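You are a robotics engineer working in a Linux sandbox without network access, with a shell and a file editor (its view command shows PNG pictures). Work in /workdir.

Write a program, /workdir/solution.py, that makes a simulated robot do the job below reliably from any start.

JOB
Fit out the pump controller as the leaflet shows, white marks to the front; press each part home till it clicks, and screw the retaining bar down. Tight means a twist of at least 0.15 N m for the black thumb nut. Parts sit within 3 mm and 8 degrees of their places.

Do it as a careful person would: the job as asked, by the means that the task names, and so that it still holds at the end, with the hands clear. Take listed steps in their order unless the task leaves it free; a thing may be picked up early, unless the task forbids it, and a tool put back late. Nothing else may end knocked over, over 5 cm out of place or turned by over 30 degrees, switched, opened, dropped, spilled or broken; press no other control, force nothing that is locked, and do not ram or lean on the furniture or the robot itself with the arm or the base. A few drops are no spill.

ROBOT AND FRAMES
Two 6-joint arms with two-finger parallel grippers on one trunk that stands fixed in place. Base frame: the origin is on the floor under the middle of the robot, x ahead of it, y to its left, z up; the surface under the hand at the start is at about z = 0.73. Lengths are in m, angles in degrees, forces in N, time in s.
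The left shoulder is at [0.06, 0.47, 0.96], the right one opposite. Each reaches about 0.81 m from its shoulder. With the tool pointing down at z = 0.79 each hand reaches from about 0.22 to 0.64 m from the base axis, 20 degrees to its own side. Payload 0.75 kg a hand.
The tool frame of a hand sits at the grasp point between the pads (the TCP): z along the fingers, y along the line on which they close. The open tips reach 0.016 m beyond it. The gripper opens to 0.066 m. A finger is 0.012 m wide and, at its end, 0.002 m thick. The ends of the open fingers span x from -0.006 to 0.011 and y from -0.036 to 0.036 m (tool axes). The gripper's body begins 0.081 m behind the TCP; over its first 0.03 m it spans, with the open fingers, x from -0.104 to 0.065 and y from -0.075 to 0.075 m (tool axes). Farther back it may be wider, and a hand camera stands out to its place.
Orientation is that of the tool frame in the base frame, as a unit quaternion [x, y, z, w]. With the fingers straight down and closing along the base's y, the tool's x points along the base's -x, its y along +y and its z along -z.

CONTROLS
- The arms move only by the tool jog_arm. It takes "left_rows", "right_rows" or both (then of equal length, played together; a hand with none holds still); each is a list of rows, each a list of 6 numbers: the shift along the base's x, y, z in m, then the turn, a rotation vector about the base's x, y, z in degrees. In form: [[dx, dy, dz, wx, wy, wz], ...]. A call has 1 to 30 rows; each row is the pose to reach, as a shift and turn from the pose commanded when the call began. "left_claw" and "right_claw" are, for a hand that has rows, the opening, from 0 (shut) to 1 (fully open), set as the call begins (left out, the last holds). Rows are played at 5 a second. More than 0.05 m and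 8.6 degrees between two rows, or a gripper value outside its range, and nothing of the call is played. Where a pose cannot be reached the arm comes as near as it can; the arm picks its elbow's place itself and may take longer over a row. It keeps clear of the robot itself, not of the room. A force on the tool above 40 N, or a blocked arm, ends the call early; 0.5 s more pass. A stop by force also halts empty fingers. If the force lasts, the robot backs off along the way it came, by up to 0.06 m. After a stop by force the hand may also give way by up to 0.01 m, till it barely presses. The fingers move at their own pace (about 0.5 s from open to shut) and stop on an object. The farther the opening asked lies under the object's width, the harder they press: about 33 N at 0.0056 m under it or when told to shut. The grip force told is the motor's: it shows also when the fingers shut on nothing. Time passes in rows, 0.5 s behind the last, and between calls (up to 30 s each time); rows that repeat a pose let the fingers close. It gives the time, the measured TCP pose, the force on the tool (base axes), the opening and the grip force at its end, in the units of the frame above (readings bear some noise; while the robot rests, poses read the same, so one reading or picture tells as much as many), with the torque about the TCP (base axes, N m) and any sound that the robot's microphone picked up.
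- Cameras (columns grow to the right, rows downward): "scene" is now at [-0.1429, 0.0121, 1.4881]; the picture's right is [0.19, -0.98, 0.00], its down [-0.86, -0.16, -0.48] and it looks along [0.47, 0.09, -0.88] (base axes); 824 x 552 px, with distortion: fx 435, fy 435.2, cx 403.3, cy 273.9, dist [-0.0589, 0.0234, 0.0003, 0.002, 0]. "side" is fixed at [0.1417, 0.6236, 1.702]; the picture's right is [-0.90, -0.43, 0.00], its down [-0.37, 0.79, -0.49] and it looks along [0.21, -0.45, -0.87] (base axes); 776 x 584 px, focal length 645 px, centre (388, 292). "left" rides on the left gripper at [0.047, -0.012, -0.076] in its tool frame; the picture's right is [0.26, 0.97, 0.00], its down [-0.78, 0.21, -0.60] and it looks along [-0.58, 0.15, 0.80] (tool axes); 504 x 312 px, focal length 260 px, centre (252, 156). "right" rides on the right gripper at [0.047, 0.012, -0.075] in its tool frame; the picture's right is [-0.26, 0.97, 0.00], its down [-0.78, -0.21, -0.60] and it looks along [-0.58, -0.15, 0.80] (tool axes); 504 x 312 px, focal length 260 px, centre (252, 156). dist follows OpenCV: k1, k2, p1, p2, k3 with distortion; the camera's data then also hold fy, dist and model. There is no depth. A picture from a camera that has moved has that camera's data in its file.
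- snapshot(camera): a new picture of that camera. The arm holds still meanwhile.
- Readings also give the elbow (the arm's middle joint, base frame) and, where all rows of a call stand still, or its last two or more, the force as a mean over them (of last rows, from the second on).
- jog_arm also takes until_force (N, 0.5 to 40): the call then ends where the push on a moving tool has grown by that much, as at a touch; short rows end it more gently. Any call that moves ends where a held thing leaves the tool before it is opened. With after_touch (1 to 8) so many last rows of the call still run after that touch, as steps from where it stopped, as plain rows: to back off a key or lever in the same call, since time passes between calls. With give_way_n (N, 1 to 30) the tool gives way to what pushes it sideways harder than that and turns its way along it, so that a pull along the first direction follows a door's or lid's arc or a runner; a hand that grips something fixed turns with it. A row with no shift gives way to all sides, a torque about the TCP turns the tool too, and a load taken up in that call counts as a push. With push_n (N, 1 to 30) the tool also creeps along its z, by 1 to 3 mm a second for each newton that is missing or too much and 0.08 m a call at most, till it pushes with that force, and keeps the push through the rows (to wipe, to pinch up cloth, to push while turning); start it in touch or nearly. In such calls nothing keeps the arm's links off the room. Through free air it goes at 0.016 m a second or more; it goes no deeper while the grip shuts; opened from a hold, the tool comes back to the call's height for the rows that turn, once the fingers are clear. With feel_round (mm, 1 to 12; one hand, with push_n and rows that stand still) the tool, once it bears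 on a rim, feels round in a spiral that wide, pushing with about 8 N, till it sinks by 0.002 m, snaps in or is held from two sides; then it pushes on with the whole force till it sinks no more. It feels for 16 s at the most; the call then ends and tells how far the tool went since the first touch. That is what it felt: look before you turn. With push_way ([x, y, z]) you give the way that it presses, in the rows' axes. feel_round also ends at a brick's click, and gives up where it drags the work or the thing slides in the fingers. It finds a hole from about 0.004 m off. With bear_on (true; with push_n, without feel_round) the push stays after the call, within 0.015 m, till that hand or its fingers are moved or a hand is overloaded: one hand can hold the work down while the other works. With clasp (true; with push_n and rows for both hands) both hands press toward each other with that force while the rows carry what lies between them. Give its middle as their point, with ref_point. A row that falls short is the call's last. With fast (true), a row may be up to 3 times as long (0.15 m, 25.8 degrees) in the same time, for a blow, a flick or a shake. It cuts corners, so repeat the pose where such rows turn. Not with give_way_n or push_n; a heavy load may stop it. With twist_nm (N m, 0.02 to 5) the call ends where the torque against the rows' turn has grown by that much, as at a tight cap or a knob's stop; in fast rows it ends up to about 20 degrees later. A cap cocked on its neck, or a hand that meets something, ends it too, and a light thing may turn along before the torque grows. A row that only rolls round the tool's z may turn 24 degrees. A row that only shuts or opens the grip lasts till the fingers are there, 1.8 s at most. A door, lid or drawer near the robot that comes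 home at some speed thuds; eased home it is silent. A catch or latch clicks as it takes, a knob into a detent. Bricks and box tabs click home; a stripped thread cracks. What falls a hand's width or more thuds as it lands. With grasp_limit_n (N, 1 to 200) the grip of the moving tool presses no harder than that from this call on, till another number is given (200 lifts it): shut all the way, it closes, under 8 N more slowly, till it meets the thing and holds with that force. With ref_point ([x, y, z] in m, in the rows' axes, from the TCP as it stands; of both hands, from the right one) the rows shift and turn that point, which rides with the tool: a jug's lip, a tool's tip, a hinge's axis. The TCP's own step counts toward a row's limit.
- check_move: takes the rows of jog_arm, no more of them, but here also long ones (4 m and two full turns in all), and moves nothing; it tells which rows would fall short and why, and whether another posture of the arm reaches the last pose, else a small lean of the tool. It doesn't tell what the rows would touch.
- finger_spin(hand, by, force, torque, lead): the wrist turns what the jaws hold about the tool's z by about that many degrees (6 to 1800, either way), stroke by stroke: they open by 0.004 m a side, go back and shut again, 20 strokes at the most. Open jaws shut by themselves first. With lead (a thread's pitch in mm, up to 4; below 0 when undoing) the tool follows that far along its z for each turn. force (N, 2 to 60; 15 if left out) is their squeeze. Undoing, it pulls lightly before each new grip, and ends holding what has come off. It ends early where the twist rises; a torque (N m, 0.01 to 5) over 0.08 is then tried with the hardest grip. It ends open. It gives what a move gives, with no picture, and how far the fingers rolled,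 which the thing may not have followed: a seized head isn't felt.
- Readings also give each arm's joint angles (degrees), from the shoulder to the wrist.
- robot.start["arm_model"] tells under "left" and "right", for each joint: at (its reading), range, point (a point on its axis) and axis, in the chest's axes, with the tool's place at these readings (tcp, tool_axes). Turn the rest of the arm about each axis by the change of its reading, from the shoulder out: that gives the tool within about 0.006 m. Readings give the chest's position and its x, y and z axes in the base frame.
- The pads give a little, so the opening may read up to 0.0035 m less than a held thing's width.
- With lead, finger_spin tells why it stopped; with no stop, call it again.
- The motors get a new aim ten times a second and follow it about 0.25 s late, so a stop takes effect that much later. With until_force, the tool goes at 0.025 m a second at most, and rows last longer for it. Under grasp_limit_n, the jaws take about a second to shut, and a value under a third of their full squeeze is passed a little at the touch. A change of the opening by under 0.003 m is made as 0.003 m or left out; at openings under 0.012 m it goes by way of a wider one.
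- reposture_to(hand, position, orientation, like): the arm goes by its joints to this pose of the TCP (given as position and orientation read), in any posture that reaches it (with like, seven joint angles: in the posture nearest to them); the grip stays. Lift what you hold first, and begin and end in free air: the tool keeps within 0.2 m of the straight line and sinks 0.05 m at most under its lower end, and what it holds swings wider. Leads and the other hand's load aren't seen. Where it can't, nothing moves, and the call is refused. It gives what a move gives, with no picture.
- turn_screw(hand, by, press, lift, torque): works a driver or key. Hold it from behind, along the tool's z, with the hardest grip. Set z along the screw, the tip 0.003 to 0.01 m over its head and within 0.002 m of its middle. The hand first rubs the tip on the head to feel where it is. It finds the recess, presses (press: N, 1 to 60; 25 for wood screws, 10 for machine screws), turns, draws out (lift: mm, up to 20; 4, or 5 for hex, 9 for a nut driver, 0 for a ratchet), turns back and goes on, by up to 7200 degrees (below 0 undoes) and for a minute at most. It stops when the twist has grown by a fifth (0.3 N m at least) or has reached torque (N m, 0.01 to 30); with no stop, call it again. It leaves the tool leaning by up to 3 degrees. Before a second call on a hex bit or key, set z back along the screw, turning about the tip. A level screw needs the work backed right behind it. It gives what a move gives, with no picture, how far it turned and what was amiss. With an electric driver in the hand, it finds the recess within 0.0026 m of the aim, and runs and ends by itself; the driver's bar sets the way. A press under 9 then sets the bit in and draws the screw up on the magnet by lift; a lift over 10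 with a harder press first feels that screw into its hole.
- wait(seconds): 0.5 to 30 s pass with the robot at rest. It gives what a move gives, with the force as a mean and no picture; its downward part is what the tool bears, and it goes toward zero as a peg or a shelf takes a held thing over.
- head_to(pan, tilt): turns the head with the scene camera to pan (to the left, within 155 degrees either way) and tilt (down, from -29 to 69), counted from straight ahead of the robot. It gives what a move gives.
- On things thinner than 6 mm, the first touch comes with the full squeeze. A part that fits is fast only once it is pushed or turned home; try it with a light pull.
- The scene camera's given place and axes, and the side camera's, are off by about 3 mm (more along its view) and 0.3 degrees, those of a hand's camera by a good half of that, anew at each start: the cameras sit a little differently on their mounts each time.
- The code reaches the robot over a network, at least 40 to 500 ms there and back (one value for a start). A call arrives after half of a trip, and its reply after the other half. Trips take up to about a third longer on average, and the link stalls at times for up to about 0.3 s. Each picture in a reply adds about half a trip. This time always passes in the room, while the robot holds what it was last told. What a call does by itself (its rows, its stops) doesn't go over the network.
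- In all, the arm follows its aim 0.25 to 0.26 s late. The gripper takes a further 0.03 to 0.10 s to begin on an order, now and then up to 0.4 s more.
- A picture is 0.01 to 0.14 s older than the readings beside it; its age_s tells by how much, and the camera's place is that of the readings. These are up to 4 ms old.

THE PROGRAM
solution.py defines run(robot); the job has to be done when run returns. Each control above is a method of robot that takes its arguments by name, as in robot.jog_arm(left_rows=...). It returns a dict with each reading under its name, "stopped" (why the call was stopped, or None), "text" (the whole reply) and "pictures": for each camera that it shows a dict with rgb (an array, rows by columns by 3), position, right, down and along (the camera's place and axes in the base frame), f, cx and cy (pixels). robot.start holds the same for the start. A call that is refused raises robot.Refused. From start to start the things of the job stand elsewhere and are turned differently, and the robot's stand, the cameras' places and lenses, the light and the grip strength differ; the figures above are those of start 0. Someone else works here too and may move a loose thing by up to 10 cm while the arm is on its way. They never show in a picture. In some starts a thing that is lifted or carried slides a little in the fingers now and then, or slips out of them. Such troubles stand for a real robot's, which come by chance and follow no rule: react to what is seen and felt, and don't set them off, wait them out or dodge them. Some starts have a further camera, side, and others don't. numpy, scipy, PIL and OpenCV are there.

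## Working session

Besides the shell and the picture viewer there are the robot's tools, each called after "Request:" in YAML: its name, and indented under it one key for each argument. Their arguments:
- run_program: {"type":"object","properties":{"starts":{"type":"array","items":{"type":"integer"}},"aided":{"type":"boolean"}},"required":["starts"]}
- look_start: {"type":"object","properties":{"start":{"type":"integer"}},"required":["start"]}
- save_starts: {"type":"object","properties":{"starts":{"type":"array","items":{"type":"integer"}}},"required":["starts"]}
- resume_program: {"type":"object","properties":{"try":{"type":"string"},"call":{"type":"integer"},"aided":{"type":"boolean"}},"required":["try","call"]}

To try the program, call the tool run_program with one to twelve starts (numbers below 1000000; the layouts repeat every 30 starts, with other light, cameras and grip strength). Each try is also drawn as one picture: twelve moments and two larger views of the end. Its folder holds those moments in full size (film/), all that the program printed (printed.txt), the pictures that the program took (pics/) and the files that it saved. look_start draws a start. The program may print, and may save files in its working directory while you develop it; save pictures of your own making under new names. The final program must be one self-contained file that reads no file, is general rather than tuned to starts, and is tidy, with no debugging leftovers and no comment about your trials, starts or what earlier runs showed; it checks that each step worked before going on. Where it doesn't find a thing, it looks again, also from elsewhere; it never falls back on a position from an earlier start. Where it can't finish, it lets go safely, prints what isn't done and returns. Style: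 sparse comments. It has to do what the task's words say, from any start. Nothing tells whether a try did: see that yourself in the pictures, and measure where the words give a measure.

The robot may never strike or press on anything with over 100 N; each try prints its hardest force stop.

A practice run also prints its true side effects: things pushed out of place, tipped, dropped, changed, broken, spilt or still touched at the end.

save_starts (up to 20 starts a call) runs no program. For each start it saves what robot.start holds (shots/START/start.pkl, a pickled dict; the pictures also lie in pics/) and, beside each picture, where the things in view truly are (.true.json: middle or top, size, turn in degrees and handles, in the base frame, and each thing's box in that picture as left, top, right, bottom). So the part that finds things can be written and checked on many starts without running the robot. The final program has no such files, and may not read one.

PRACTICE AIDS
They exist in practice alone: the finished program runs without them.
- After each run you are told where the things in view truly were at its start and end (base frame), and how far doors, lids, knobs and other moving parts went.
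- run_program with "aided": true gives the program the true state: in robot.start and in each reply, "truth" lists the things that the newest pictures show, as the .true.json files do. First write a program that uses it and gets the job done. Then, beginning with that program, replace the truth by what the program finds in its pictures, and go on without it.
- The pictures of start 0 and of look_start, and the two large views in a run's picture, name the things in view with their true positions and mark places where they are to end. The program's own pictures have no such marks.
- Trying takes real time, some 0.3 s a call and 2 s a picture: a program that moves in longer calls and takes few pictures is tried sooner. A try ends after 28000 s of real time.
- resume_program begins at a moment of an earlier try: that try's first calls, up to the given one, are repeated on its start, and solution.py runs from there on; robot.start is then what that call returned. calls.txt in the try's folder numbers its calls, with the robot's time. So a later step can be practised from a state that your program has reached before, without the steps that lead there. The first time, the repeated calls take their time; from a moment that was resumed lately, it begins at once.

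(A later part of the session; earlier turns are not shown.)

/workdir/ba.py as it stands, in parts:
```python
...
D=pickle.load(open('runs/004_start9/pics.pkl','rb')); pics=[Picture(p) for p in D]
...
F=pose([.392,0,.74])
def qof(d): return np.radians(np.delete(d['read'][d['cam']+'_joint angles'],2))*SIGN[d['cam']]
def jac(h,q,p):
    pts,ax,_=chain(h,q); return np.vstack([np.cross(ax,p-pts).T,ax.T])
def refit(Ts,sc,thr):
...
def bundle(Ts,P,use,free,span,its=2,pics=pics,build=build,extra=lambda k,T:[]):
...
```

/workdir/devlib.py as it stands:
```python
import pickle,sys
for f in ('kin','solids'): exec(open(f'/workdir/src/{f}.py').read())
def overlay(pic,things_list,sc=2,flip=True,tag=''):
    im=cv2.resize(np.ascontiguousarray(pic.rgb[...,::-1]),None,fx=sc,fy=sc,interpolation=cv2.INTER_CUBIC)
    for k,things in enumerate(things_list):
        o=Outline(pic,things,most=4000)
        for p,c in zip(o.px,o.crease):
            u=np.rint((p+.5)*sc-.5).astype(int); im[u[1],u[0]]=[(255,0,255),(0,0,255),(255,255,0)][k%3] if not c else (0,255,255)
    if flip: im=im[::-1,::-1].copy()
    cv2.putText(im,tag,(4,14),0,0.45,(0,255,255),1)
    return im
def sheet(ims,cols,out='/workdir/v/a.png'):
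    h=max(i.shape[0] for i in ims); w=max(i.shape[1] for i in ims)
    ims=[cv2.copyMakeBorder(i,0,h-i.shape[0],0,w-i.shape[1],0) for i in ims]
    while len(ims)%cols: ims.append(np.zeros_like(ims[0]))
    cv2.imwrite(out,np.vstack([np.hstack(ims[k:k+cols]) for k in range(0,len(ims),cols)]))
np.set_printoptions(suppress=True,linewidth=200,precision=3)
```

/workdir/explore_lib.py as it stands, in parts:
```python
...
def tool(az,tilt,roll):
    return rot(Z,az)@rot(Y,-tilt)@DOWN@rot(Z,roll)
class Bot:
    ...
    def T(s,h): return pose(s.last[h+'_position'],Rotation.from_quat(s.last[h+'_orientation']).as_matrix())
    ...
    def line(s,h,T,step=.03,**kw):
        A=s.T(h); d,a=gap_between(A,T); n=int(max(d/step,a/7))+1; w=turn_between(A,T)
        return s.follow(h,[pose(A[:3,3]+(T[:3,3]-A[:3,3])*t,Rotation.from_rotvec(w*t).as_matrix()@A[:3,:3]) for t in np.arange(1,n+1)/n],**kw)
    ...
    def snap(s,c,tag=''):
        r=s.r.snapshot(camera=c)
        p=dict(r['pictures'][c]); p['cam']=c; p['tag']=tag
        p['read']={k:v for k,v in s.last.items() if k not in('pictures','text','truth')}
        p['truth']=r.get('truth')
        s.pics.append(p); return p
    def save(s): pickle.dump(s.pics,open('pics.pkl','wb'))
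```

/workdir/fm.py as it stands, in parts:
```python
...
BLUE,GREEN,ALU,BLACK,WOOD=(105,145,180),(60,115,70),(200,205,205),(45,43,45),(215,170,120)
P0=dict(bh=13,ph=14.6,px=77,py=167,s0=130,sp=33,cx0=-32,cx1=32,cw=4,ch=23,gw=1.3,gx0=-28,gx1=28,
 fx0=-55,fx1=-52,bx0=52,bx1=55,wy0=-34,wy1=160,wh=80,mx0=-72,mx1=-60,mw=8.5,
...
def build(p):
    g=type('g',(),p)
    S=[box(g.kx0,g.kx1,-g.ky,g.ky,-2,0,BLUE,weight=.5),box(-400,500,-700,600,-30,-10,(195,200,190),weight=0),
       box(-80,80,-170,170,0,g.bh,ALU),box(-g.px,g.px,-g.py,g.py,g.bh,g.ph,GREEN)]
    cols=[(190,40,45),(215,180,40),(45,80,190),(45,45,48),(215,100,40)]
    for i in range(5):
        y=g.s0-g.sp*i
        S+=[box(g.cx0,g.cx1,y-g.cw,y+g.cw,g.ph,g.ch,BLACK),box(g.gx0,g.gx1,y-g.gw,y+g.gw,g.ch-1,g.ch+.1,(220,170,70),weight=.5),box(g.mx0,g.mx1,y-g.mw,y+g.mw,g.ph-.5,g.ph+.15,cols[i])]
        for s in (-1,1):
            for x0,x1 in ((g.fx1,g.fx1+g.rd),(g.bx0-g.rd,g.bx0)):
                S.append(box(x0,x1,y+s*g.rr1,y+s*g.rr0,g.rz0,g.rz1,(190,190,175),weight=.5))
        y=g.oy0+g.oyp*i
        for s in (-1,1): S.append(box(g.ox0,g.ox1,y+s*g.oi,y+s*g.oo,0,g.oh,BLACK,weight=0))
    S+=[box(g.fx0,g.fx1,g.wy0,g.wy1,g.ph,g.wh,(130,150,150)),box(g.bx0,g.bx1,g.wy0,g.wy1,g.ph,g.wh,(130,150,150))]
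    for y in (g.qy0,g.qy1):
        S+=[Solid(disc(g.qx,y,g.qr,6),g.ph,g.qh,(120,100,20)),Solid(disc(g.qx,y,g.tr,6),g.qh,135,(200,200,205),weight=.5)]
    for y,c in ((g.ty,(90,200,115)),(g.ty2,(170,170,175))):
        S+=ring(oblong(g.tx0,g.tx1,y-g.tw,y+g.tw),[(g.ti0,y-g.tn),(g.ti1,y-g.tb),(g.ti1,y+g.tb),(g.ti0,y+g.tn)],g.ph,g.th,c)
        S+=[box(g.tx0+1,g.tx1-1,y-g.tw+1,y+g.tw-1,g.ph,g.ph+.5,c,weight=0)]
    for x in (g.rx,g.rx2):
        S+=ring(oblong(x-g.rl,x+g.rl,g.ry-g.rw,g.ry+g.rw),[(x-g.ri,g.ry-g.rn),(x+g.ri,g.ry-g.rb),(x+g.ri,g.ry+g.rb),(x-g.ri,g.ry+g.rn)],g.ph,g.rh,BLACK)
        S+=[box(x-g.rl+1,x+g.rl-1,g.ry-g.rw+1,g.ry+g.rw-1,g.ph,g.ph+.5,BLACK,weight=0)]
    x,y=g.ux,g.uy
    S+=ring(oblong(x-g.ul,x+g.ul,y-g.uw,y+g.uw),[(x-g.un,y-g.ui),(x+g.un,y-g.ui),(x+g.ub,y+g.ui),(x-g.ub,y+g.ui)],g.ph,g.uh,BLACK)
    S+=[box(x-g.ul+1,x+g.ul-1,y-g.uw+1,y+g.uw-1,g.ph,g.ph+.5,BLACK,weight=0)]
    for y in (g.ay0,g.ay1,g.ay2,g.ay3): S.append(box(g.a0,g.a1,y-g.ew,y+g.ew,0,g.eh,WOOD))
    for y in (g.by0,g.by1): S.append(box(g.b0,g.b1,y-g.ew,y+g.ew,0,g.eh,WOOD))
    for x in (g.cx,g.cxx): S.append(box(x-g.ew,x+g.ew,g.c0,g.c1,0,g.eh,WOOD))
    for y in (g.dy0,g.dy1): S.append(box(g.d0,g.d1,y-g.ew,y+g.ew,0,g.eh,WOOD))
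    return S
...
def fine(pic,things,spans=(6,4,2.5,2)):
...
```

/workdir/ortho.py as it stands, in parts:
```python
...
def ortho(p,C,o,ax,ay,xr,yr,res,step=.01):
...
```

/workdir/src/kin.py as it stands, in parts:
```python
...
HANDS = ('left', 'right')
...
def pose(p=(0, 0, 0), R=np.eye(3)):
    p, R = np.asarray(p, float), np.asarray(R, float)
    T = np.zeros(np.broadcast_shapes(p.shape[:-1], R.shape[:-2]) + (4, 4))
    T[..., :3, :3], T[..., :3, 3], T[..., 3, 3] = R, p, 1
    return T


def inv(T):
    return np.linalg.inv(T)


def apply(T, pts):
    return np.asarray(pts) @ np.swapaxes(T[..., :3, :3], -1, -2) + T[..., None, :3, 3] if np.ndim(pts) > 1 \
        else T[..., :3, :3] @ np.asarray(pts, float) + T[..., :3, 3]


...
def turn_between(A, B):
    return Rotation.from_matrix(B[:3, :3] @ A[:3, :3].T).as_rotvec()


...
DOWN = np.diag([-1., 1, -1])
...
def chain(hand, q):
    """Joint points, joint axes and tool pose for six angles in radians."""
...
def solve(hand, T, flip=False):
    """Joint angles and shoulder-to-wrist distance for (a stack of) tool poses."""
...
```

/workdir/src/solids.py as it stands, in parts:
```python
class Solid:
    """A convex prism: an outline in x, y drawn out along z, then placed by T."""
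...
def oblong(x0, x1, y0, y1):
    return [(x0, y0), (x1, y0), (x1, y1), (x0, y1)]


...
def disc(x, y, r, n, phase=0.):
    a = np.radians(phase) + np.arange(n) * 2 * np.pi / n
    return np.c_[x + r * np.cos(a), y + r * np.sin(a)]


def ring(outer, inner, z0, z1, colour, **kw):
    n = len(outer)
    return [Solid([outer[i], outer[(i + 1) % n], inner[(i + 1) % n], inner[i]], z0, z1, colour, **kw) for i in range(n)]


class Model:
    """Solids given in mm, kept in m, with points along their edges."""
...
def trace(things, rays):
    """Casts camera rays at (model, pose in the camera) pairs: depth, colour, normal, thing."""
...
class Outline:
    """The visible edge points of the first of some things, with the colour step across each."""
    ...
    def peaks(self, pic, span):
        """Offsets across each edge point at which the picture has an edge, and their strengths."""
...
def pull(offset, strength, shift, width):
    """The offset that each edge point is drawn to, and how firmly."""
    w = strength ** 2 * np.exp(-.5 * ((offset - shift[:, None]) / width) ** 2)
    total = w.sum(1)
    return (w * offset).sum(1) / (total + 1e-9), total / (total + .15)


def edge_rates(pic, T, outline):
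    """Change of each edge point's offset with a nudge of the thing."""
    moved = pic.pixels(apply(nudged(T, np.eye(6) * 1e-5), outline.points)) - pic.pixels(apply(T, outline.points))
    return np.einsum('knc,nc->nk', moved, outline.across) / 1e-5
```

View /workdir/v/a.png

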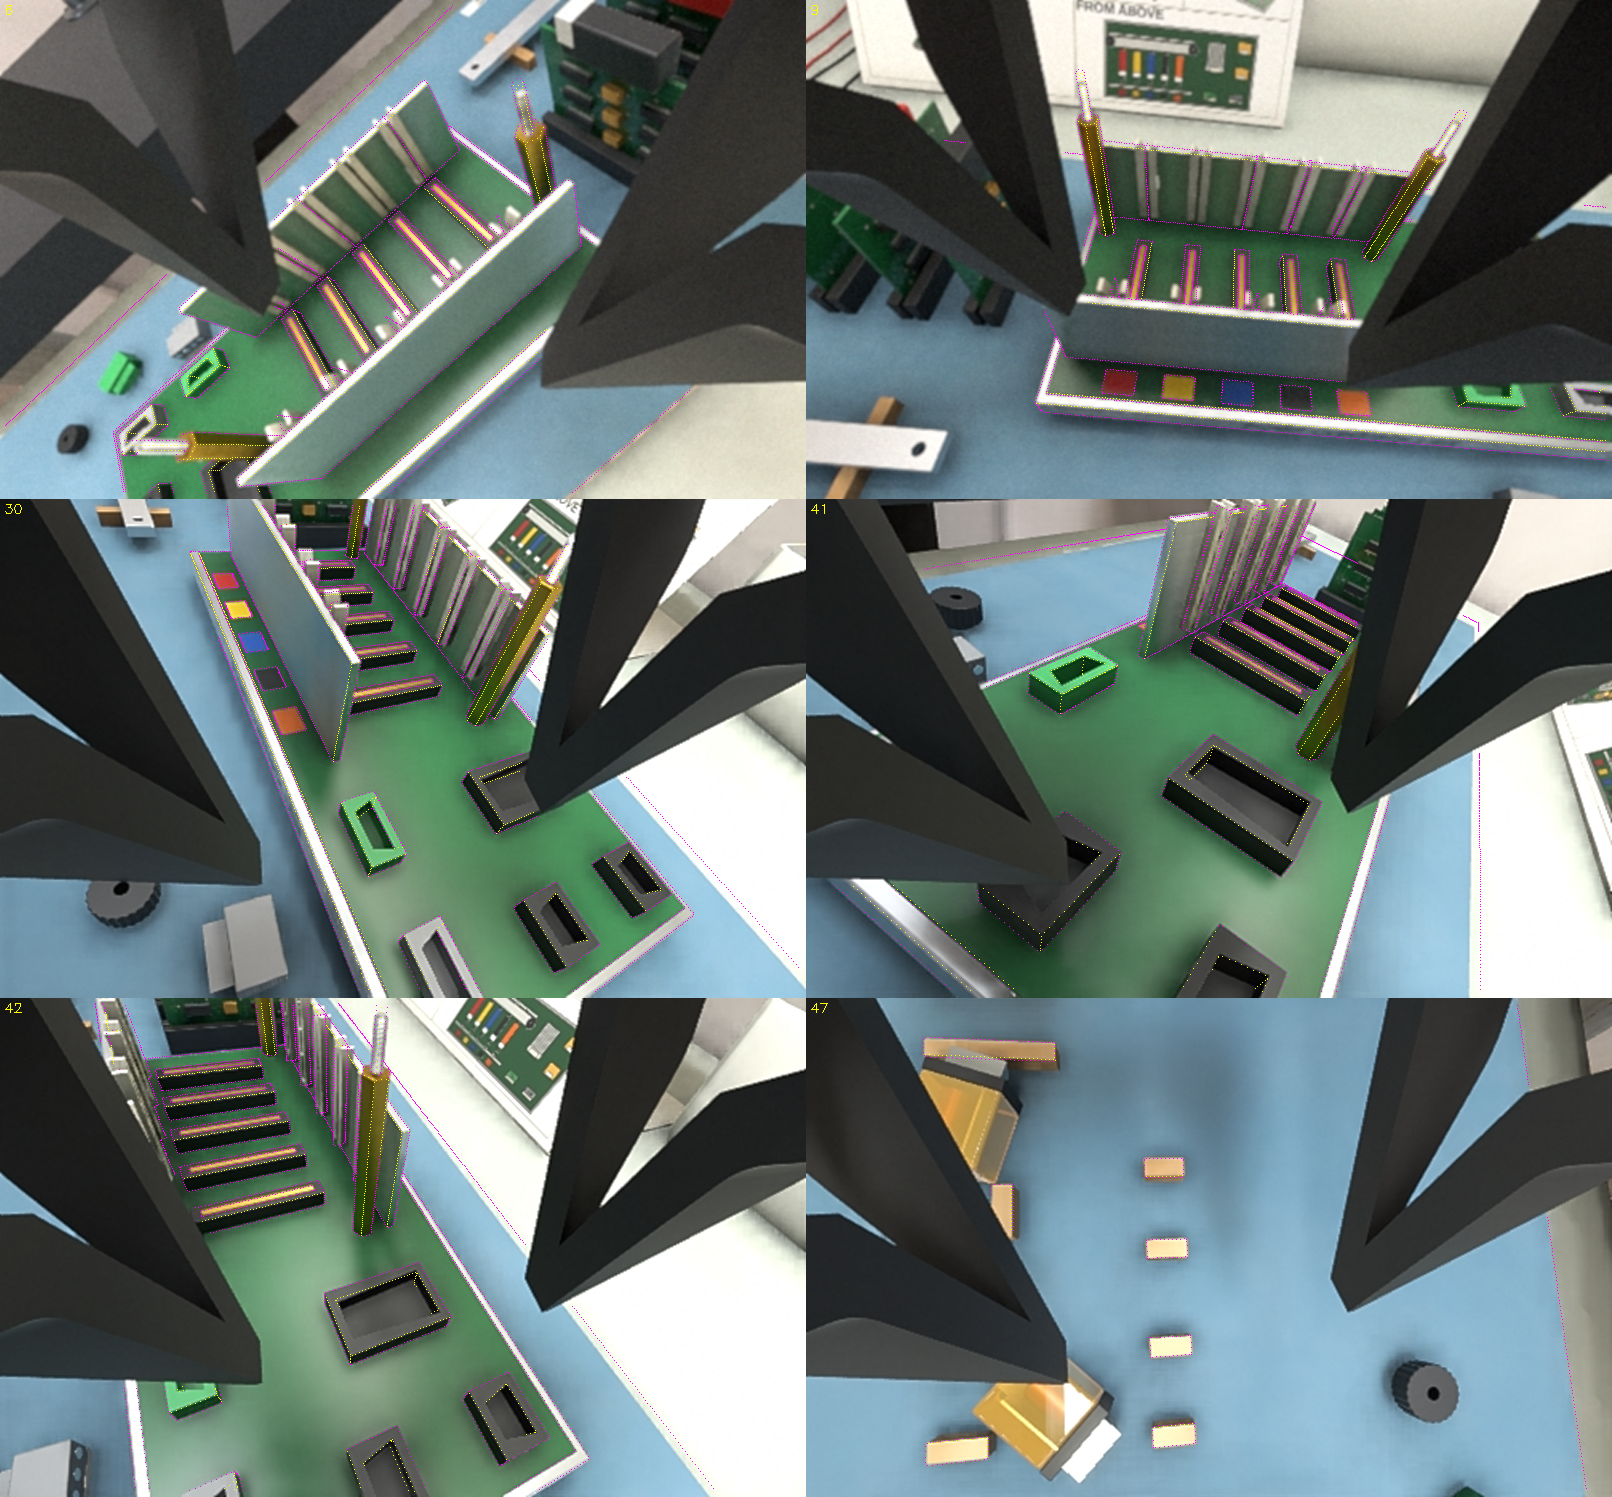

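```bash
cd /workdir; sed -i 's/box(-80,80,-170,170,0,g.bh,ALU)/box(-80,80,-170,170,g.bz,g.bh,ALU)/; s/P0=dict(bh=13,/P0=dict(bz=5,bh=13,/' fm.py; cat > ba2.py <<'E'
from ba import *
Ts,P,sc=pickle.load(open('ba1.pkl','rb'))
for n in 'bh ph ch wh qh th rh uh rz0 rz1'.split(): P[n]+=5
P.update(bz=5,eh=6.5,rr0=4.5,rr1=1.5,rd=7,ti1=-51,tb=12.5,tn=9.4,un=18,ub=21,rz1=86)
Ts=[T@pose([0,0,-.005]) for T in Ts]
free=[n for n in P if n not in('kx0','kx1','ky','ox0','ox1','oi','oo','oh','oy0','oyp','rr0','rr1','rd','rz0','rz1')]
use=[k for k in range(1,len(pics)) if sc[k]>.33 and k not in(16,17,18,19,20,25,26,27)]
for span in (4,3,2,2,2):
    sd=bundle(Ts,P,use,free,span,3)
print(' '.join(f'{n}={P[n]:.2f}' for n in free))
pickle.dump((Ts,P,sc),open('ba2.pkl','wb'))
refit(Ts,sc,.3)
E
time python3 ba2.py
cat > o2.py <<'E'
from ba import *
from ortho import ortho
Ts,P,sc=pickle.load(open('ba2.pkl','rb'))
def O(k,o,ax,ay,xr,yr,res=.00012,step=.005): return ortho(D[k],inv(Ts[k]),np.array(o)/1000,ax,ay,np.array(xr)/1000,np.array(yr)/1000,res,step)
sheet([O(29,(0,0,P['th']),Y,X,(-110,-160),(-35,-75)),O(35,(0,0,P['rh']),Y,X,(-117,-167),(20,-20)),O(40,(0,0,P['uh']),X,Y,(0,55),(-60,-100)),O(42,(0,0,P['uh']),X,Y,(0,55),(-60,-100)),
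 O(45,(-44,0,0),Y,Z,(-10,45),(105,60)),O(44,(44,0,0),Y,Z,(45,-10),(105,60)),O(30,(0,-3.5,0),X,Z,(20,70),(105,60)),O(41,(0,-3.5,0),X,Z,(-20,-70),(105,60)),
 O(45,(-44,0,0),Y,Z,(-10,45),(60,15)),O(42,(0,-28,0),X,Z,(15,65),(140,95)),O(44,(38,0,0),Y,Z,(-3,-53),(140,95)),O(41,(0,-3.5,0),X,Z,(-20,-70),(60,15))],4)
E
python3 o2.py
```

```text
bh=21.87 ph=24.57 px=75.03 py=165.13 s0=128.58 sp=32.10 cx0=-40.77 cx1=24.84 cw=4.89 ch=34.13 gw=1.98 gx0=-36.67 gx1=20.63 fx0=-54.87 fx1=-50.91 bx0=50.98 bx1=54.81 wy0=-31.58 wy1=160.37 wh=87.88 mx0=-72.60 mx1=-59.85 mw=8.51 qx=38.18 qy0=-27.80 qy1=156.73 qr=5.67 qh=114.74 tr=2.14 tx0=-63.47 tx1=-47.10 ty=-74.98 ty2=-135.16 tw=16.17 th=34.29 ti0=-59.60 ti1=-50.96 tn=9.25 tb=12.46 rx=0.09 rx2=52.49 ry=-142.30 rl=10.05 rw=14.03 rh=34.31 ri=6.35 rn=7.34 rb=10.33 ux=28.28 uy=-80.00 ul=24.11 uw=16.03 uh=34.18 ui=10.98 un=20.60 ub=20.43 eh=8.63 ew=3.64 a0=-22.76 a1=-6.95 ay0=-219.63 ay1=-252.57 ay2=-290.38 ay3=-323.18 b0=50.73 b1=70.65 by0=-221.60 by1=-250.59 c0=-315.96 c1=-296.92 cx=46.47 cxx=75.17 d0=27.23 d1=74.65 dy0=-370.97 dy1=-403.32 bz=6.04
left [ 0.161 -1.114  1.633 -1.576 -2.653  3.639] rms [2.56  2.501 1.412 0.122 0.212 0.151]
right [ 2.267  1.011 -1.174 -6.071  0.463 -1.083] rms [1.369 1.606 0.61  0.406 0.207 0.153]
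real	0m33.158s
user	0m37.603s
sys	0m0.412s
```

View /workdir/v/a.png

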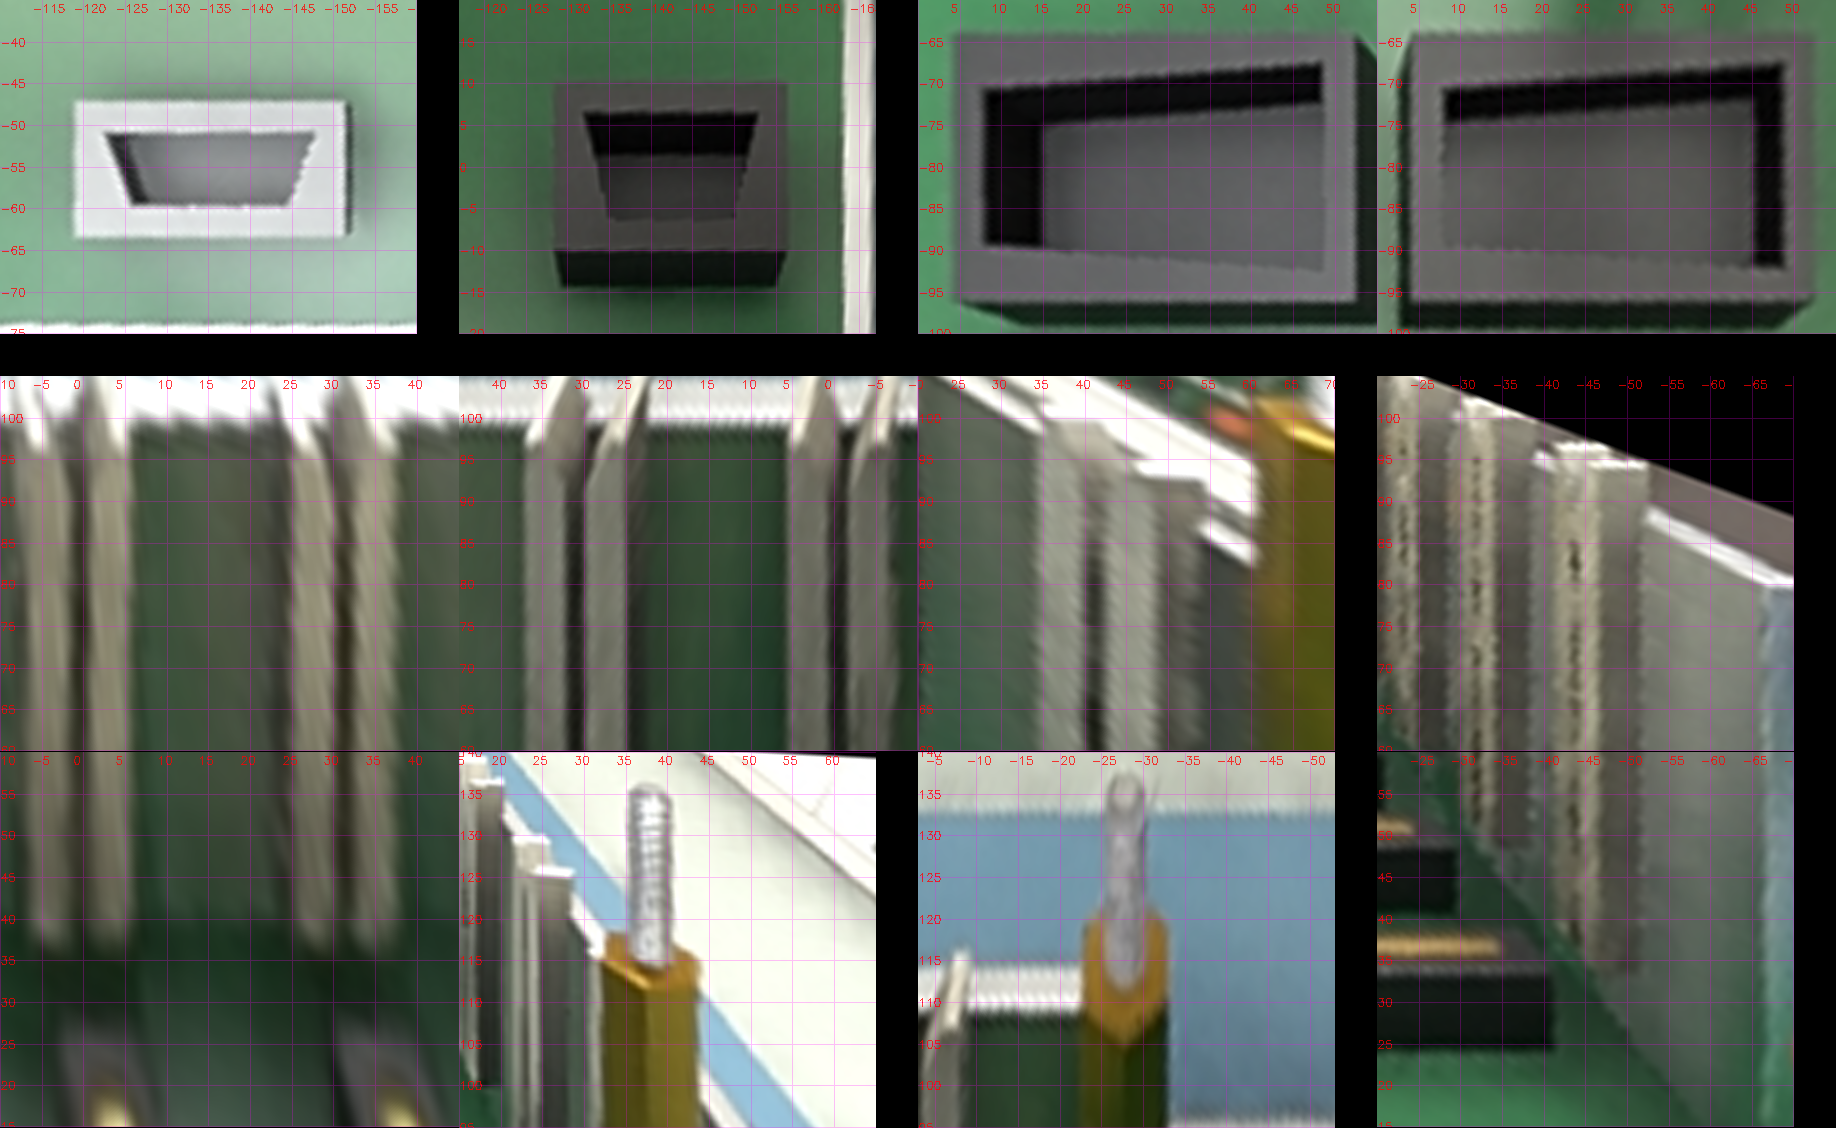

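```bash
cd /workdir; cat > src/place.py <<'E'


BLUE, GREEN, METAL, BLACK, WOOD, WHITE = (105, 145, 180), (60, 115, 70), (200, 205, 205), (45, 43, 45), (215, 170, 120), (235, 235, 235)
CARDS = {'red': (190, 40, 45), 'yellow': (215, 180, 40), 'blue': (45, 80, 190), 'black': (50, 50, 53), 'orange': (215, 100, 40)}
PLUGS = {'green': (85, 185, 110), 'grey': (160, 160, 168)}
SLOT_Y = dict(zip(CARDS, (128, 96, 64, 32, 0)))
POSTS = [(38, 156), (38, -28)]
PCB, RIM, POST_TOP, STUD_TOP = 24.2, 34, 114.4, 135


def keyed(x, y, half, front, back):
    return [(x - half, y - front), (x + half, y - back), (x + half, y + back), (x - half, y + front)]


def socket(x, y, half, front, back, colour):
    outer = oblong(x - half - 3.7, x + half + 3.7, y - back - 3.7, y + back + 3.7)
    return ring(outer, keyed(x, y, half, front, back), PCB, RIM, colour) + [Solid(outer, PCB, PCB + 1.5, colour, weight=0)]


def fixed_solids():
    """The kit board and the frame, from the frame's middle on the board's top; x is away from the front."""
    S = [box(-195, 135, -440, 440, -2, 0, BLUE, weight=.5), box(-195, 135, -440, 440, -10, -2, (90, 80, 70), weight=0),
         box(-230, 520, -640, 640, -40, -10, (195, 200, 190), weight=0),
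         box(-79.8, 79.8, -169.6, 169.6, 6, 21.8, METAL), box(-74.8, 74.8, -164.6, 164.6, 21.8, PCB, GREEN)]
    for name, y in SLOT_Y.items():
        S += [box(-40.6, 24.7, y - 4.9, y + 4.9, PCB, RIM, BLACK), box(-36.5, 20.5, y - 1.9, y + 1.9, 33, 34.1, (220, 170, 70), weight=.5),
              box(-72.4, -59.7, y - 8.5, y + 8.5, 24, PCB + .15, CARDS[name])]
        S += [box(42 * a, 51 * a, y + 1.2 * b, y + 5.4 * b, 34, 90, (170, 170, 155), weight=.2) for a in (-1, 1) for b in (-1, 1)]
    S += [box(50.8 * a, 54.7 * a, -31.6, 159.9, PCB, 87.7, (120, 145, 140)) for a in (-1, 1)]
    for x, y in POSTS:
        S += [Solid(disc(x, y, 5.65, 6), PCB, POST_TOP, (120, 100, 20)), Solid(disc(x, y, 2.5, 6), POST_TOP, STUD_TOP, METAL, weight=.5)]
    S += socket(-55, -75, 4.35, 9.3, 12.4, PLUGS['green']) + socket(-55, -135, 4.35, 9.3, 12.4, PLUGS['grey'])
    S += socket(0, -142, 6.35, 7.3, 10.3, BLACK) + socket(52.2, -142, 6.35, 7.3, 10.3, BLACK) + socket(28.1, -80, 20.4, 9.3, 12.3, BLACK)
    S += [box(-22.9, -7.1, y - 3.6, y + 3.6, 0, 8.6, WOOD) for y in (-218.8, -251.6, -289.3, -322)]
    S += [box(50.4, 70.2, y - 3.6, y + 3.6, 0, 8.6, WOOD) for y in (-220.8, -249.6)]
    S += [box(x - 3.6, x + 3.6, -315, -295.4, 0, 8.6, WOOD) for x in (46.1, 74.8)]
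    S += [box(27, 74.4, y - 3.6, y + 3.6, 0, 8.6, WOOD) for y in (-369.6, -401.8)]
    return S
E
sed -i "s/('kin','solids')/('kin','solids','place')/" devlib.py
cat > em.py <<'E'
from ba import *
Ts,P,sc=pickle.load(open('ba2.pkl','rb')); M=Model(fixed_solids()); cov=[]
for k,p in enumerate(pics):
    Ts[k],sc[k],n=fine(p,[(M,Ts[k])],(3,2,1.5))
    o=Outline(p,[(M,Ts[k])]); J=edge_rates(p,Ts[k],o); off,st=o.peaks(p,2); e,w=pull(off,st,np.zeros(len(J)),.7)
    cov.append(np.linalg.inv(J.T@(J*(w*o.weights)[:,None])/25+np.eye(6)))
pickle.dump((Ts,sc,cov),open('ba3.pkl','wb'))
E
python3 em.py
cat > em2.py <<'E'
from ba import *
Ts,sc,cov=pickle.load(open('ba3.pkl','rb'))
def torques(h,q):
    pts,ax,T=chain(h,q); sh,el,wr=pts[0],pts[2],pts[3]
    ms=[(1,.79,sh+(el-sh)*.7),(2,.32,el+(wr-el)*.35),(3,.41,el+(wr-el)*.84),(4,.12,wr+T[:3,2]*.045),(5,.25,wr+T[:3,2]*.1),(5,.6,apply(T,[-.028,0,-.095]))]
    return np.array([sum(ax[j]@np.cross(c-pts[j],-Z*9.81*m) for l,m,c in ms if l>=j) for j in range(6)])
for h in HANDS:
    I=[k for k,d in enumerate(D) if d['cam']==h and sc[k]>.5 and np.sqrt(np.trace(cov[k][3:,3:]))<.008]
    print(h,len(I))
    Q=[qof(D[k]) for k in I]; TQ=np.array([torques(h,q) for q in Q])
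    # joint errors per picture
    E=[]
    for k,q in zip(I,Q):
        C=F@inv(Ts[k]); x=np.zeros(6); K=inv(chain(h,q)[2])@pics[k].told
        E.append(np.degrees(solve(h,C@inv(K))[0]-q))
    for k,q,e,t in zip(I,Q,E,TQ): print(k,np.degrees(q).round(0),e.round(2),t.round(2))
    for name,feat in (('off',lambda q,t:np.eye(6)),('sag',lambda q,t:np.c_[np.eye(6),np.diag(t)[:,1:]]),('sag+play',lambda q,t:np.c_[np.eye(6),np.diag(t)[:,1:],np.diag(np.tanh(t/.05))[:,3:]]),('sag+play+gain',lambda q,t:np.c_[np.eye(6),np.diag(t)[:,1:],np.diag(np.tanh(t/.05))[:,3:],np.diag(q)])):
        A=[];b=[]
        for k,q,t in zip(I,Q,TQ):
            C=F@inv(Ts[k]); R=C[:3,:3]
            x0=np.radians(np.median(E,0)); G=chain(h,q+x0)[2]@inv(chain(h,q)[2])@pics[k].told
            A.append(np.c_[jac(h,q+x0,C[:3,3])@feat(q,t),np.kron(np.eye(2),R),np.eye(6)[:,:3]]); b.append(np.r_[(C-G)[:3,3],turn_between(G,C)])
        A=np.array(A); b=np.array(b); W=np.array([1/.001]*3+[1/.004]*3); n=A.shape[2]
        pr=np.r_[np.full(n-9,1/.05),[1/.001]*3,[1/.003]*3,[1/.0005]*3]
        x=np.linalg.lstsq(np.vstack([(A*W[:,None]).reshape(-1,n),np.diag(pr)]),np.r_[(b*W).ravel(),np.zeros(n)],rcond=None)[0]; r=b-A@x
        print(name,'rms',r.std(0)*([1000]*3+[57.3]*3),'\n   ',np.degrees(x[:6]+x0).round(2),np.degrees(x[6:-9]).round(2),(x[-9:]*1000).round(1))
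E
python3 em2.py
```

```text
left 0Traceback (most recent call last):
  File "/workdir/em2.py", line 23, in <module>
    A=np.array(A); b=np.array(b); W=np.array([1/.001]*3+[1/.004]*3); n=A.shape[2]
                                                                       ~~~~~~~^^^
IndexError: tuple index out of range
```

```bash
cd /workdir; sed -i 's/<.008\]/<.025]/' em2.py; python3 em2.py
```

```text
left 14
1 [-58.  45.  52.  38.  97. 139.] [-0.12 -1.68  3.39 -1.76 -2.98  2.59] [ 0.    9.49  3.84 -0.46 -0.29 -0.1 ]
2 [-39.  34.  65.   2.  81. 147.] [-0.01 -1.81  3.21 -1.62 -3.56  3.48] [ 0.    8.81  4.01  0.06 -0.14 -0.  ]
3 [-45.  39.  49.  11. 105.  46.] [-0.01 -1.5   2.78 -1.78 -3.25  3.25] [ 0.    9.31  4.1  -0.06 -0.09 -0.  ]
4 [ -26.   23.   96.  -57.   49. -101.] [ 0.35 -1.22  2.4  -2.77 -2.91  5.41] [ 0.    7.7   3.91  0.45 -0.08  0.03]
5 [-51.  37.  62.   4.  78. -51.] [ 0.13 -1.08  2.04 -1.5  -3.02  3.48] [ 0.    9.36  4.3  -0.19  0.15  0.  ]
6 [ -35.   40.   62.  -24.   72. -162.] [ 0.17 -2.05  3.73 -1.82 -3.86  4.56] [ 0.    9.35  4.07  0.32 -0.06  0.06]
7 [-54.  23.  85.   9.  69. 112.] [-0.31 -1.1   1.91 -1.58 -2.8   2.99] [ 0.    7.78  3.97  0.01 -0.02 -0.  ]
8 [-51.  18.  95.  -1.  67.  27.] [-0.09 -0.58  1.01 -1.72 -2.45  3.45] [ 0.    7.3   4.02  0.08  0.15 -0.  ]
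9 [-58.  20.  91.   0.  67. -49.] [ 0.04 -0.81  1.33 -1.67 -2.62  3.51] [ 0.    7.56  4.07 -0.12  0.15 -0.  ]
10 [ -73.   32.   80.   25.   60. -128.] [-0.11 -0.97  1.93 -1.16 -2.86  2.92] [ 0.    8.57  3.98 -0.44 -0.   -0.05]
11 [-64.  31.  75.   2.  68. -80.] [ 0.06 -0.87  1.62 -1.55 -2.81  3.48] [ 0.    8.72  4.19 -0.19  0.14 -0.02]
12 [-71.  18. 105.  28.  38. -67.] [-0.2  -0.51  0.9  -0.9  -2.15  2.69] [ 0.    7.23  3.93 -0.31  0.28 -0.01]
15 [-34.  27.  78.   6.  80. 169.] [ 0.03 -1.7   2.85 -1.5  -3.29  3.45] [ 0.    7.98  3.82 -0.06 -0.24 -0.02]
22 [-48.   5. 126.   3.  50.  36.] [-0.5  -0.58  0.79 -1.54 -2.02  2.78] [0.   5.17 3.32 0.05 0.12 0.  ]
off rms [0.528 1.082 0.846 0.123 0.166 0.099] 
    [ 0.12 -0.76  1.13 -1.64 -2.38  3.6 ] [] [-0.6  1.2  1.4  0.3 -0.8 -0.3 -1.9  0.7 -0.6]
sag rms [0.536 1.06  0.709 0.154 0.182 0.085] 
    [ 0.12 -1.08  0.67 -1.64 -2.43  3.62] [ 0.03  0.14  0.   -0.26  1.83] [-0.6  1.2  1.3  0.7 -0.7 -0.1 -1.8  0.5 -0.6]
sag+play rms [0.59  1.074 0.697 0.155 0.155 0.098] 
    [ 0.11 -1.08  0.56 -1.65 -2.45  3.62] [ 0.03  0.18  0.13 -1.29 -0.63 -0.07  0.2   0.3 ] [-0.6  1.2  1.2  0.8 -0.7 -0.1 -1.7  0.5 -0.6]
sag+play+gain rms [0.464 0.679 0.88  0.128 0.152 0.129] 
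    [ 0.46 -0.52  3.87 -1.64 -1.85  3.6 ] [-0.05 -0.26 -0.55 -1.06 -0.16 -0.04  0.19  0.53  0.41 -0.27 -0.92 -0.35 -0.56  0.01] [-0.5  0.9  1.4  1.1 -0.6 -0.1 -1.2  0.  -0.5]
right 26
28 [ 44.  21. 109.  19.  40. -89.] [ 2.74  1.36 -1.61 -6.92  0.53  0.15] [ 0.    7.09  3.43 -0.26  0.14 -0.02]
29 [ 39.  13. 134. 118.  23.  59.] [ 2.81  1.25 -1.28 -5.   -0.28 -1.7 ] [ 0.    5.57  2.77 -0.17 -0.46 -0.04]
30 [ 60.  22.  99. -10.  56.  -6.] [ 2.16  1.86 -2.08 -6.09  1.06 -1.23] [ 0.    7.55  3.8   0.09  0.2  -0.03]
31 [ 53.  19. 113. -14.  42. -33.] [ 2.58  1.83 -1.85 -6.74  0.94 -0.16] [ 0.    6.78  3.34  0.02  0.22 -0.03]
32 [ 43.  17. 108.   4.  52. -67.] [ 2.85  1.48 -1.63 -6.67  0.83 -0.05] [ 0.    6.77  3.52 -0.16  0.1  -0.  ]
33 [ 50.  18. 119.   2.  28.  34.] [ 2.18  1.53 -1.6  -6.6   0.67 -0.57] [0.   6.56 3.22 0.05 0.36 0.03]
34 [ 34.  17. 110.  18.  47. -41.] [ 2.8   1.3  -1.43 -6.77  0.3   0.05] [ 0.    6.79  3.57 -0.23  0.18  0.02]
35 [46. 31. 93. -1. 55. 34.] [ 2.06  1.4  -1.55 -6.15  0.63 -1.13] [ 0.    8.2   3.61  0.08  0.15 -0.  ]
36 [ 48.  40.  71.  -4.  74. 148.] [ 2.09  0.92 -0.89 -5.81  0.37 -1.35] [ 0.    8.97  3.71  0.15 -0.21  0.  ]
37 [ 17.  31. 101.  51.  60. -39.] [ 2.6   0.89 -1.12 -5.98 -0.14 -0.97] [ 0.    7.82  3.27 -0.46 -0.22  0.11]
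38 [ 20.  30.  98.  45.  59. -10.] [ 2.53  0.91 -1.06 -6.12 -0.16 -1.  ] [ 0.    7.96  3.49 -0.41 -0.1   0.1 ]
39 [ 39.  23. 103.   4.  43.  -6.] [ 2.53  1.45 -1.64 -6.88  0.67 -0.13] [ 0.    7.54  3.76 -0.04  0.34  0.01]
40 [ 28.  39.  82.  43.  57. 144.] [ 2.54  0.67 -0.51 -5.93 -0.39 -1.14] [ 0.    8.77  3.57 -0.43 -0.19 -0.09]
41 [  39.   28.  102.   20.   32. -105.] [ 2.77  1.29 -1.59 -7.48  0.4   0.69] [ 0.    7.84  3.52 -0.25  0.21 -0.06]
42 [ 47.  29.  86.  -2.  61. -25.] [ 2.4   1.8  -2.35 -6.38  1.37 -0.82] [ 0.    8.38  4.   -0.04  0.2  -0.01]
43 [ 26.  32.  88.  64.  54. 151.] [ 2.76  0.66 -0.67 -5.93 -0.59 -1.11] [ 0.    8.42  3.76 -0.61 -0.26 -0.13]
44 [52. 26. 77. -1. 56. 64.] [ 2.03  1.05 -1.12 -5.91  0.32 -1.58] [0.   8.6  4.48 0.16 0.4  0.05]
45 [  51.   40.   48.  -10.   82. -124.] [ 2.44  1.49 -1.66 -6.28  0.74 -0.99] [ 0.    9.57  4.26  0.03  0.06 -0.01]
46 [ 27.  16. 114.  22.  45. 109.] [ 2.46  0.74 -0.44 -5.97 -0.18 -1.12] [ 0.    6.34  3.2  -0.08 -0.01 -0.01]
47 [ 14.  18. 122.  51.  46.  63.] [ 2.49  0.74 -0.4  -5.39 -0.23 -1.6 ] [ 0.    6.03  2.74 -0.24 -0.19 -0.  ]
48 [ 45.  22. 113. -24.  51. -66.] [ 2.8   1.54 -1.57 -6.42  1.32 -0.3 ] [ 0.    6.67  2.94  0.1  -0.07  0.  ]
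49 [ 27.  10. 122. -10.  39. -29.] [ 2.85  1.12 -0.98 -7.09  0.5   0.42] [ 0.    5.82  3.38  0.    0.27 -0.03]
50 [ 26.  31.  93. -10.  68. -72.] [ 2.56  1.32 -1.59 -6.2   1.11 -0.91] [ 0.    7.9   3.38 -0.01 -0.13  0.02]
51 [ 49.  13. 134. -82.  42. -50.] [ 2.84  1.8  -1.04 -6.37  1.7  -0.06] [ 0.    5.3   2.49  0.28 -0.4   0.01]
52 [ 14.  19. 108.   2.  46. 149.] [ 2.57  0.34 -0.   -6.44 -0.34 -0.76] [ 0.    6.74  3.32  0.05 -0.03  0.01]
54 [ 18.  12. 119.  -8.  49. -14.] [ 2.9   0.86 -0.59 -6.93  0.13  0.47] [ 0.    6.    3.36  0.04  0.16 -0.02]
off rms [0.922 0.548 0.777 0.159 0.255 0.147] 
    [ 2.09  0.72 -0.83 -6.19  0.42 -1.17] [] [-0.2  0.4  2.1  3.8 -0.1 -0.3 -0.8  2.5 -0.1]
sag rms [0.91  0.544 0.805 0.155 0.255 0.152] 
    [ 2.09  0.65 -0.62 -6.19  0.46 -1.17] [ 0.01 -0.07 -0.02  0.22 -0.5 ] [-0.2  0.3  2.2  3.6 -0.1 -0.3 -0.8  2.4 -0.1]
sag+play rms [0.911 0.544 0.807 0.157 0.249 0.151] 
    [ 2.09  0.64 -0.62 -6.2   0.46 -1.17] [ 0.01 -0.07 -0.1   0.04  1.48  0.03  0.05 -0.21] [-0.2  0.3  2.2  3.5 -0.1 -0.3 -0.8  2.4 -0.1]
sag+play+gain rms [0.853 0.584 0.765 0.16  0.245 0.162] 
    [ 2.25  0.22 -0.62 -6.2   0.14 -1.16] [ 0.13 -0.15 -0.16 -0.08  0.88  0.04  0.09 -0.16 -0.22 -0.76  0.08  0.02  0.35 -0.03] [-0.2  0.5  1.9  3.4 -0.2 -0.3 -1.1  2.1 -0.1]
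```

```bash
cd /workdir; cat src/kin.py explore_lib.py > solution.py; cat >> solution.py <<'E'

def run(robot):
    b=Bot(robot)
    b.line('left',pose([.25,.45,1.08],DOWN))
    b.line('right',pose([.42,-.2,.9],DOWN))
    def jog(d,n=1,**kw):
        b.last=robot.jog_arm(right_rows=[list(d)+[0,0,0]]*n,**kw)
    p0=np.array([.42,-.2,.9]); c=np.zeros(3)
    def show(t): print(t,'cmd',np.round(c*1000,1),'got',np.round((b.T('right')[:3,3]-p0)*1000,1),np.round(np.degrees(turn_between(pose(R=DOWN),b.T('right'))),2),b.last['right_force'],b.last['time'])
    show('start')
    for k in range(3): b.last=robot.wait(seconds=1); show('wait')
    for ax in range(3):
        for s in (1,1,1,1,2,-1,-1,-1,-1,-2,-2,-2,-2,3,3):
            d=np.zeros(3); d[ax]=s*.001; c+=d; jog(d); show('step')
    for d in ([0,0,-.03],[0,0,.03],[0,0,-.03],[.03,0,0],[-.03,0,0],[0,.03,0],[0,-.03,0],[0,0,.03]):
        c+=d; jog(d); show('big'); jog([0,0,0],3); show('  hold')
    b.line('right',pose([.45,-.2,.98],tool(0,30,0)))
    for g in (1,.75,.5,.25,0):
        jog([0,0,0],2,right_claw=g); b.snap('right',f'gap {g}'); print(g,b.last['right_finger_gap'],b.last['right_grip_force'])
    b.line('right',pose([.36,-.06,.98],DOWN),claw=1)
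    for g in (1,.75,.5,.25,0):
        b.last=robot.jog_arm(left_rows=[[0]*6]*2,left_claw=g); b.snap('left',f'gap {g}')
    b.line('left',pose([.34,.16,1.04],tool(-90,55,0)),claw=1)
    b.snap('left','other')
    b.line('right',pose([.36,-.06,.98],tool(0,0,90))); b.snap('left','other')
    b.line('right',pose([.36,-.06,.98],tool(0,0,-90))); b.snap('left','other')
    jog([0,0,0],2,right_claw=0); b.snap('left','other')
    b.save()
E
```

```text
(no output)
```

Request:
run_program:
  starts: [0]

```text
start 0: the program ran to its end; ended at 103 s after 97 calls; force stops 0; side effects: none; picture: runs/005_start0/film.png
truly, at the start (base frame, m): retaining bar middle [0.287, 0.41, 0.756], turned -90.0 degrees; red plug-in card middle [0.417, 0.364, 0.793], turned -90.0 degrees; yellow plug-in card middle [0.417, 0.499, 0.793], turned -90.0 degrees; blue plug-in card middle [0.417, 0.411, 0.793], turned 90.0 degrees; black plug-in card middle [0.417, 0.319, 0.793], turned -90.0 degrees; orange plug-in card middle [0.417, 0.454, 0.793], turned -90.0 degrees; supply module middle [0.32, -0.301, 0.76], turned -42.0 degrees; amber relay middle [0.338, -0.108, 0.75], turned 18.0 degrees; amber relay middle [0.241, -0.135, 0.75], turned -10.0 degrees; green terminal plug middle [0.292, -0.118, 0.748], turned 179.0 degrees; grey terminal plug middle [0.305, -0.164, 0.748], turned 92.0 degrees; black thumb nut middle [0.254, -0.039, 0.747], turned 102.0 degrees; black thumb nut middle [0.263, 0.069, 0.747], turned 46.0 degrees; controller frame middle [0.392, 0.1, 0.807], turned -90.0 degrees; controller kit board middle [0.362, 0.1, 0.745], turned -90.0 degrees; controller leaflet middle [0.707, 0.328, 0.863], turned -90.0 degrees
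truly, at the end (base frame, m): retaining bar middle [0.287, 0.41, 0.756], turned -90.0 degrees; red plug-in card middle [0.417, 0.364, 0.793], turned -90.0 degrees; yellow plug-in card middle [0.417, 0.499, 0.793], turned -90.0 degrees; blue plug-in card middle [0.417, 0.411, 0.793], turned 90.0 degrees; black plug-in card middle [0.417, 0.319, 0.793], turned -90.0 degrees; orange plug-in card middle [0.417, 0.454, 0.793], turned -90.0 degrees; supply module middle [0.32, -0.301, 0.76], turned -42.0 degrees; amber relay middle [0.338, -0.108, 0.75], turned 18.0 degrees; amber relay middle [0.241, -0.135, 0.75], turned -10.0 degrees; green terminal plug middle [0.292, -0.118, 0.748], turned 179.0 degrees; grey terminal plug middle [0.305, -0.164, 0.748], turned 92.0 degrees; black thumb nut middle [0.254, -0.039, 0.747], turned 102.0 degrees; black thumb nut middle [0.263, 0.069, 0.747], turned 46.0 degrees; controller frame middle [0.392, 0.1, 0.807], turned -90.0 degrees; controller kit board middle [0.362, 0.1, 0.745], turned -90.0 degrees
, -2.6] 38.8
step cmd [0. 0. 4.] got [-2.6 -3.2  1.8] [0.11 0.69 0.11] [-1.6, -1.3, -3.2] 39.7
step cmd [0. 0. 6.] got [-2.9 -3.2  2.1] [0.   0.8  0.11] [-1.6, -2.8, -4.4] 40.6
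step cmd [0. 0. 5.] got [-2.  -2.7  3.3] [0.11 0.69 0.11] [-1.9, -0.5, -2.6] 41.5
step cmd [0. 0. 4.] got [-2.3 -2.2  3.5] [0.11 0.69 0.11] [2.3, 1.4, -2.5] 42.4
step cmd [0. 0. 3.] got [-2.4 -2.2  3.5] [0.11 0.57 0.11] [4.5, 2.5, 0.0] 43.3
step cmd [0. 0. 2.] got [-2.3 -2.1  3.6] [0.23 0.57 0.11] [0.6, 1.1, -0.8] 44.2
step cmd [0. 0. 0.] got [-1.1 -1.2  3.8] [0.34 0.23 0.11] [1.4, 1.4, 1.1] 45.2
step cmd [ 0.  0. -2.] got [-0.2 -0.7  3.5] [0.57 0.   0.11] [3.4, 1.8, 1.5] 46.1
step cmd [ 0.  0. -4.] got [ 0.2 -0.4  3.4] [ 0.69 -0.11  0.11] [1.3, 0.7, 2.4] 47.0
step cmd [ 0.  0. -6.] got [-0.2 -0.6  1.7] [ 0.69 -0.23  0.11] [1.8, 1.2, 1.7] 47.9
step cmd [ 0.  0. -3.] got [-0.4 -0.6  1.5] [ 0.69 -0.23  0.11] [0.7, 1.3, -0.4] 48.8
step cmd [0. 0. 0.] got [-1.6 -1.4  1.6] [0.57 0.23 0.11] [0.7, 0.3, -0.9] 49.7
big cmd [  0.   0. -30.] got [ -0.1  -0.2 -20.7] [ 0.8  -0.46  0.11] [1.3, 0.0, 2.4] 50.6
  hold cmd [  0.   0. -30.] got [ -0.4  -0.3 -21.4] [ 0.8  -0.46  0.11] [0.3, 0.8, 2.6] 51.9
big cmd [0. 0. 0.] got [-5.5 -3.3 -6.6] [-0.11  1.03  0.23] [1.2, 0.7, -4.1] 52.8
  hold cmd [0. 0. 0.] got [-5.3 -3.5 -5.8] [-0.11  1.03  0.23] [1.0, -0.2, -4.3] 54.1
big cmd [  0.   0. -30.] got [  0.1  -1.5 -21.8] [ 0.8  -0.46  0.11] [0.3, 1.1, 2.8] 55.0
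  hold cmd [  0.   0. -30.] got [ -0.2  -1.6 -22.7] [ 0.8  -0.46  0.11] [1.6, 0.0, 3.5] 56.3
big cmd [ 30.   0. -30.] got [ 29.5  -5.9 -27.6] [ 0.57  0.   -0.11] [-6.4, -4.7, -0.1] 57.2
  hold cmd [ 30.   0. -30.] got [ 30.   -5.6 -27.4] [ 0.57 -0.11  0.  ] [-6.4, -4.6, 0.1] 58.5
big cmd [  0.   0. -30.] got [  1.4  -2.3 -34.5] [0.   0.8  0.34] [8.0, 5.9, -2.7] 59.4
  hold cmd [  0.   0. -30.] got [  0.4  -3.2 -35.1] [0.   0.8  0.34] [7.9, 7.2, -2.3] 60.7
big cmd [  0.  30. -30.] got [ -1.3  28.  -26. ] [0.69 0.   0.34] [-6.7, -5.1, -0.2] 61.6
  hold cmd [  0.  30. -30.] got [ -0.8  28.3 -26. ] [0.69 0.   0.34] [-5.7, -5.2, -0.8] 63.0
big cmd [  0.   0. -30.] got [ -1.   -3.  -31.9] [ 0.    0.69 -0.23] [7.0, 5.9, -1.7] 63.9
  hold cmd [  0.   0. -30.] got [ -1.5  -3.3 -32. ] [ 0.    0.8  -0.11] [7.6, 5.2, -1.9] 65.2
big cmd [0. 0. 0.] got [-4.2 -4.9 -5.7] [-0.11  1.03  0.  ] [0.9, 0.7, -4.2] 66.0
  hold cmd [0. 0. 0.] got [-4.2 -4.7 -4.5] [-0.11  1.03  0.  ] [0.1, -0.9, -3.8] 67.3
1 0.0659 0.1
0.75 0.05 0.0
0.5 0.0331 0.1
0.25 0.016 0.1
0 0.0 26.2
```

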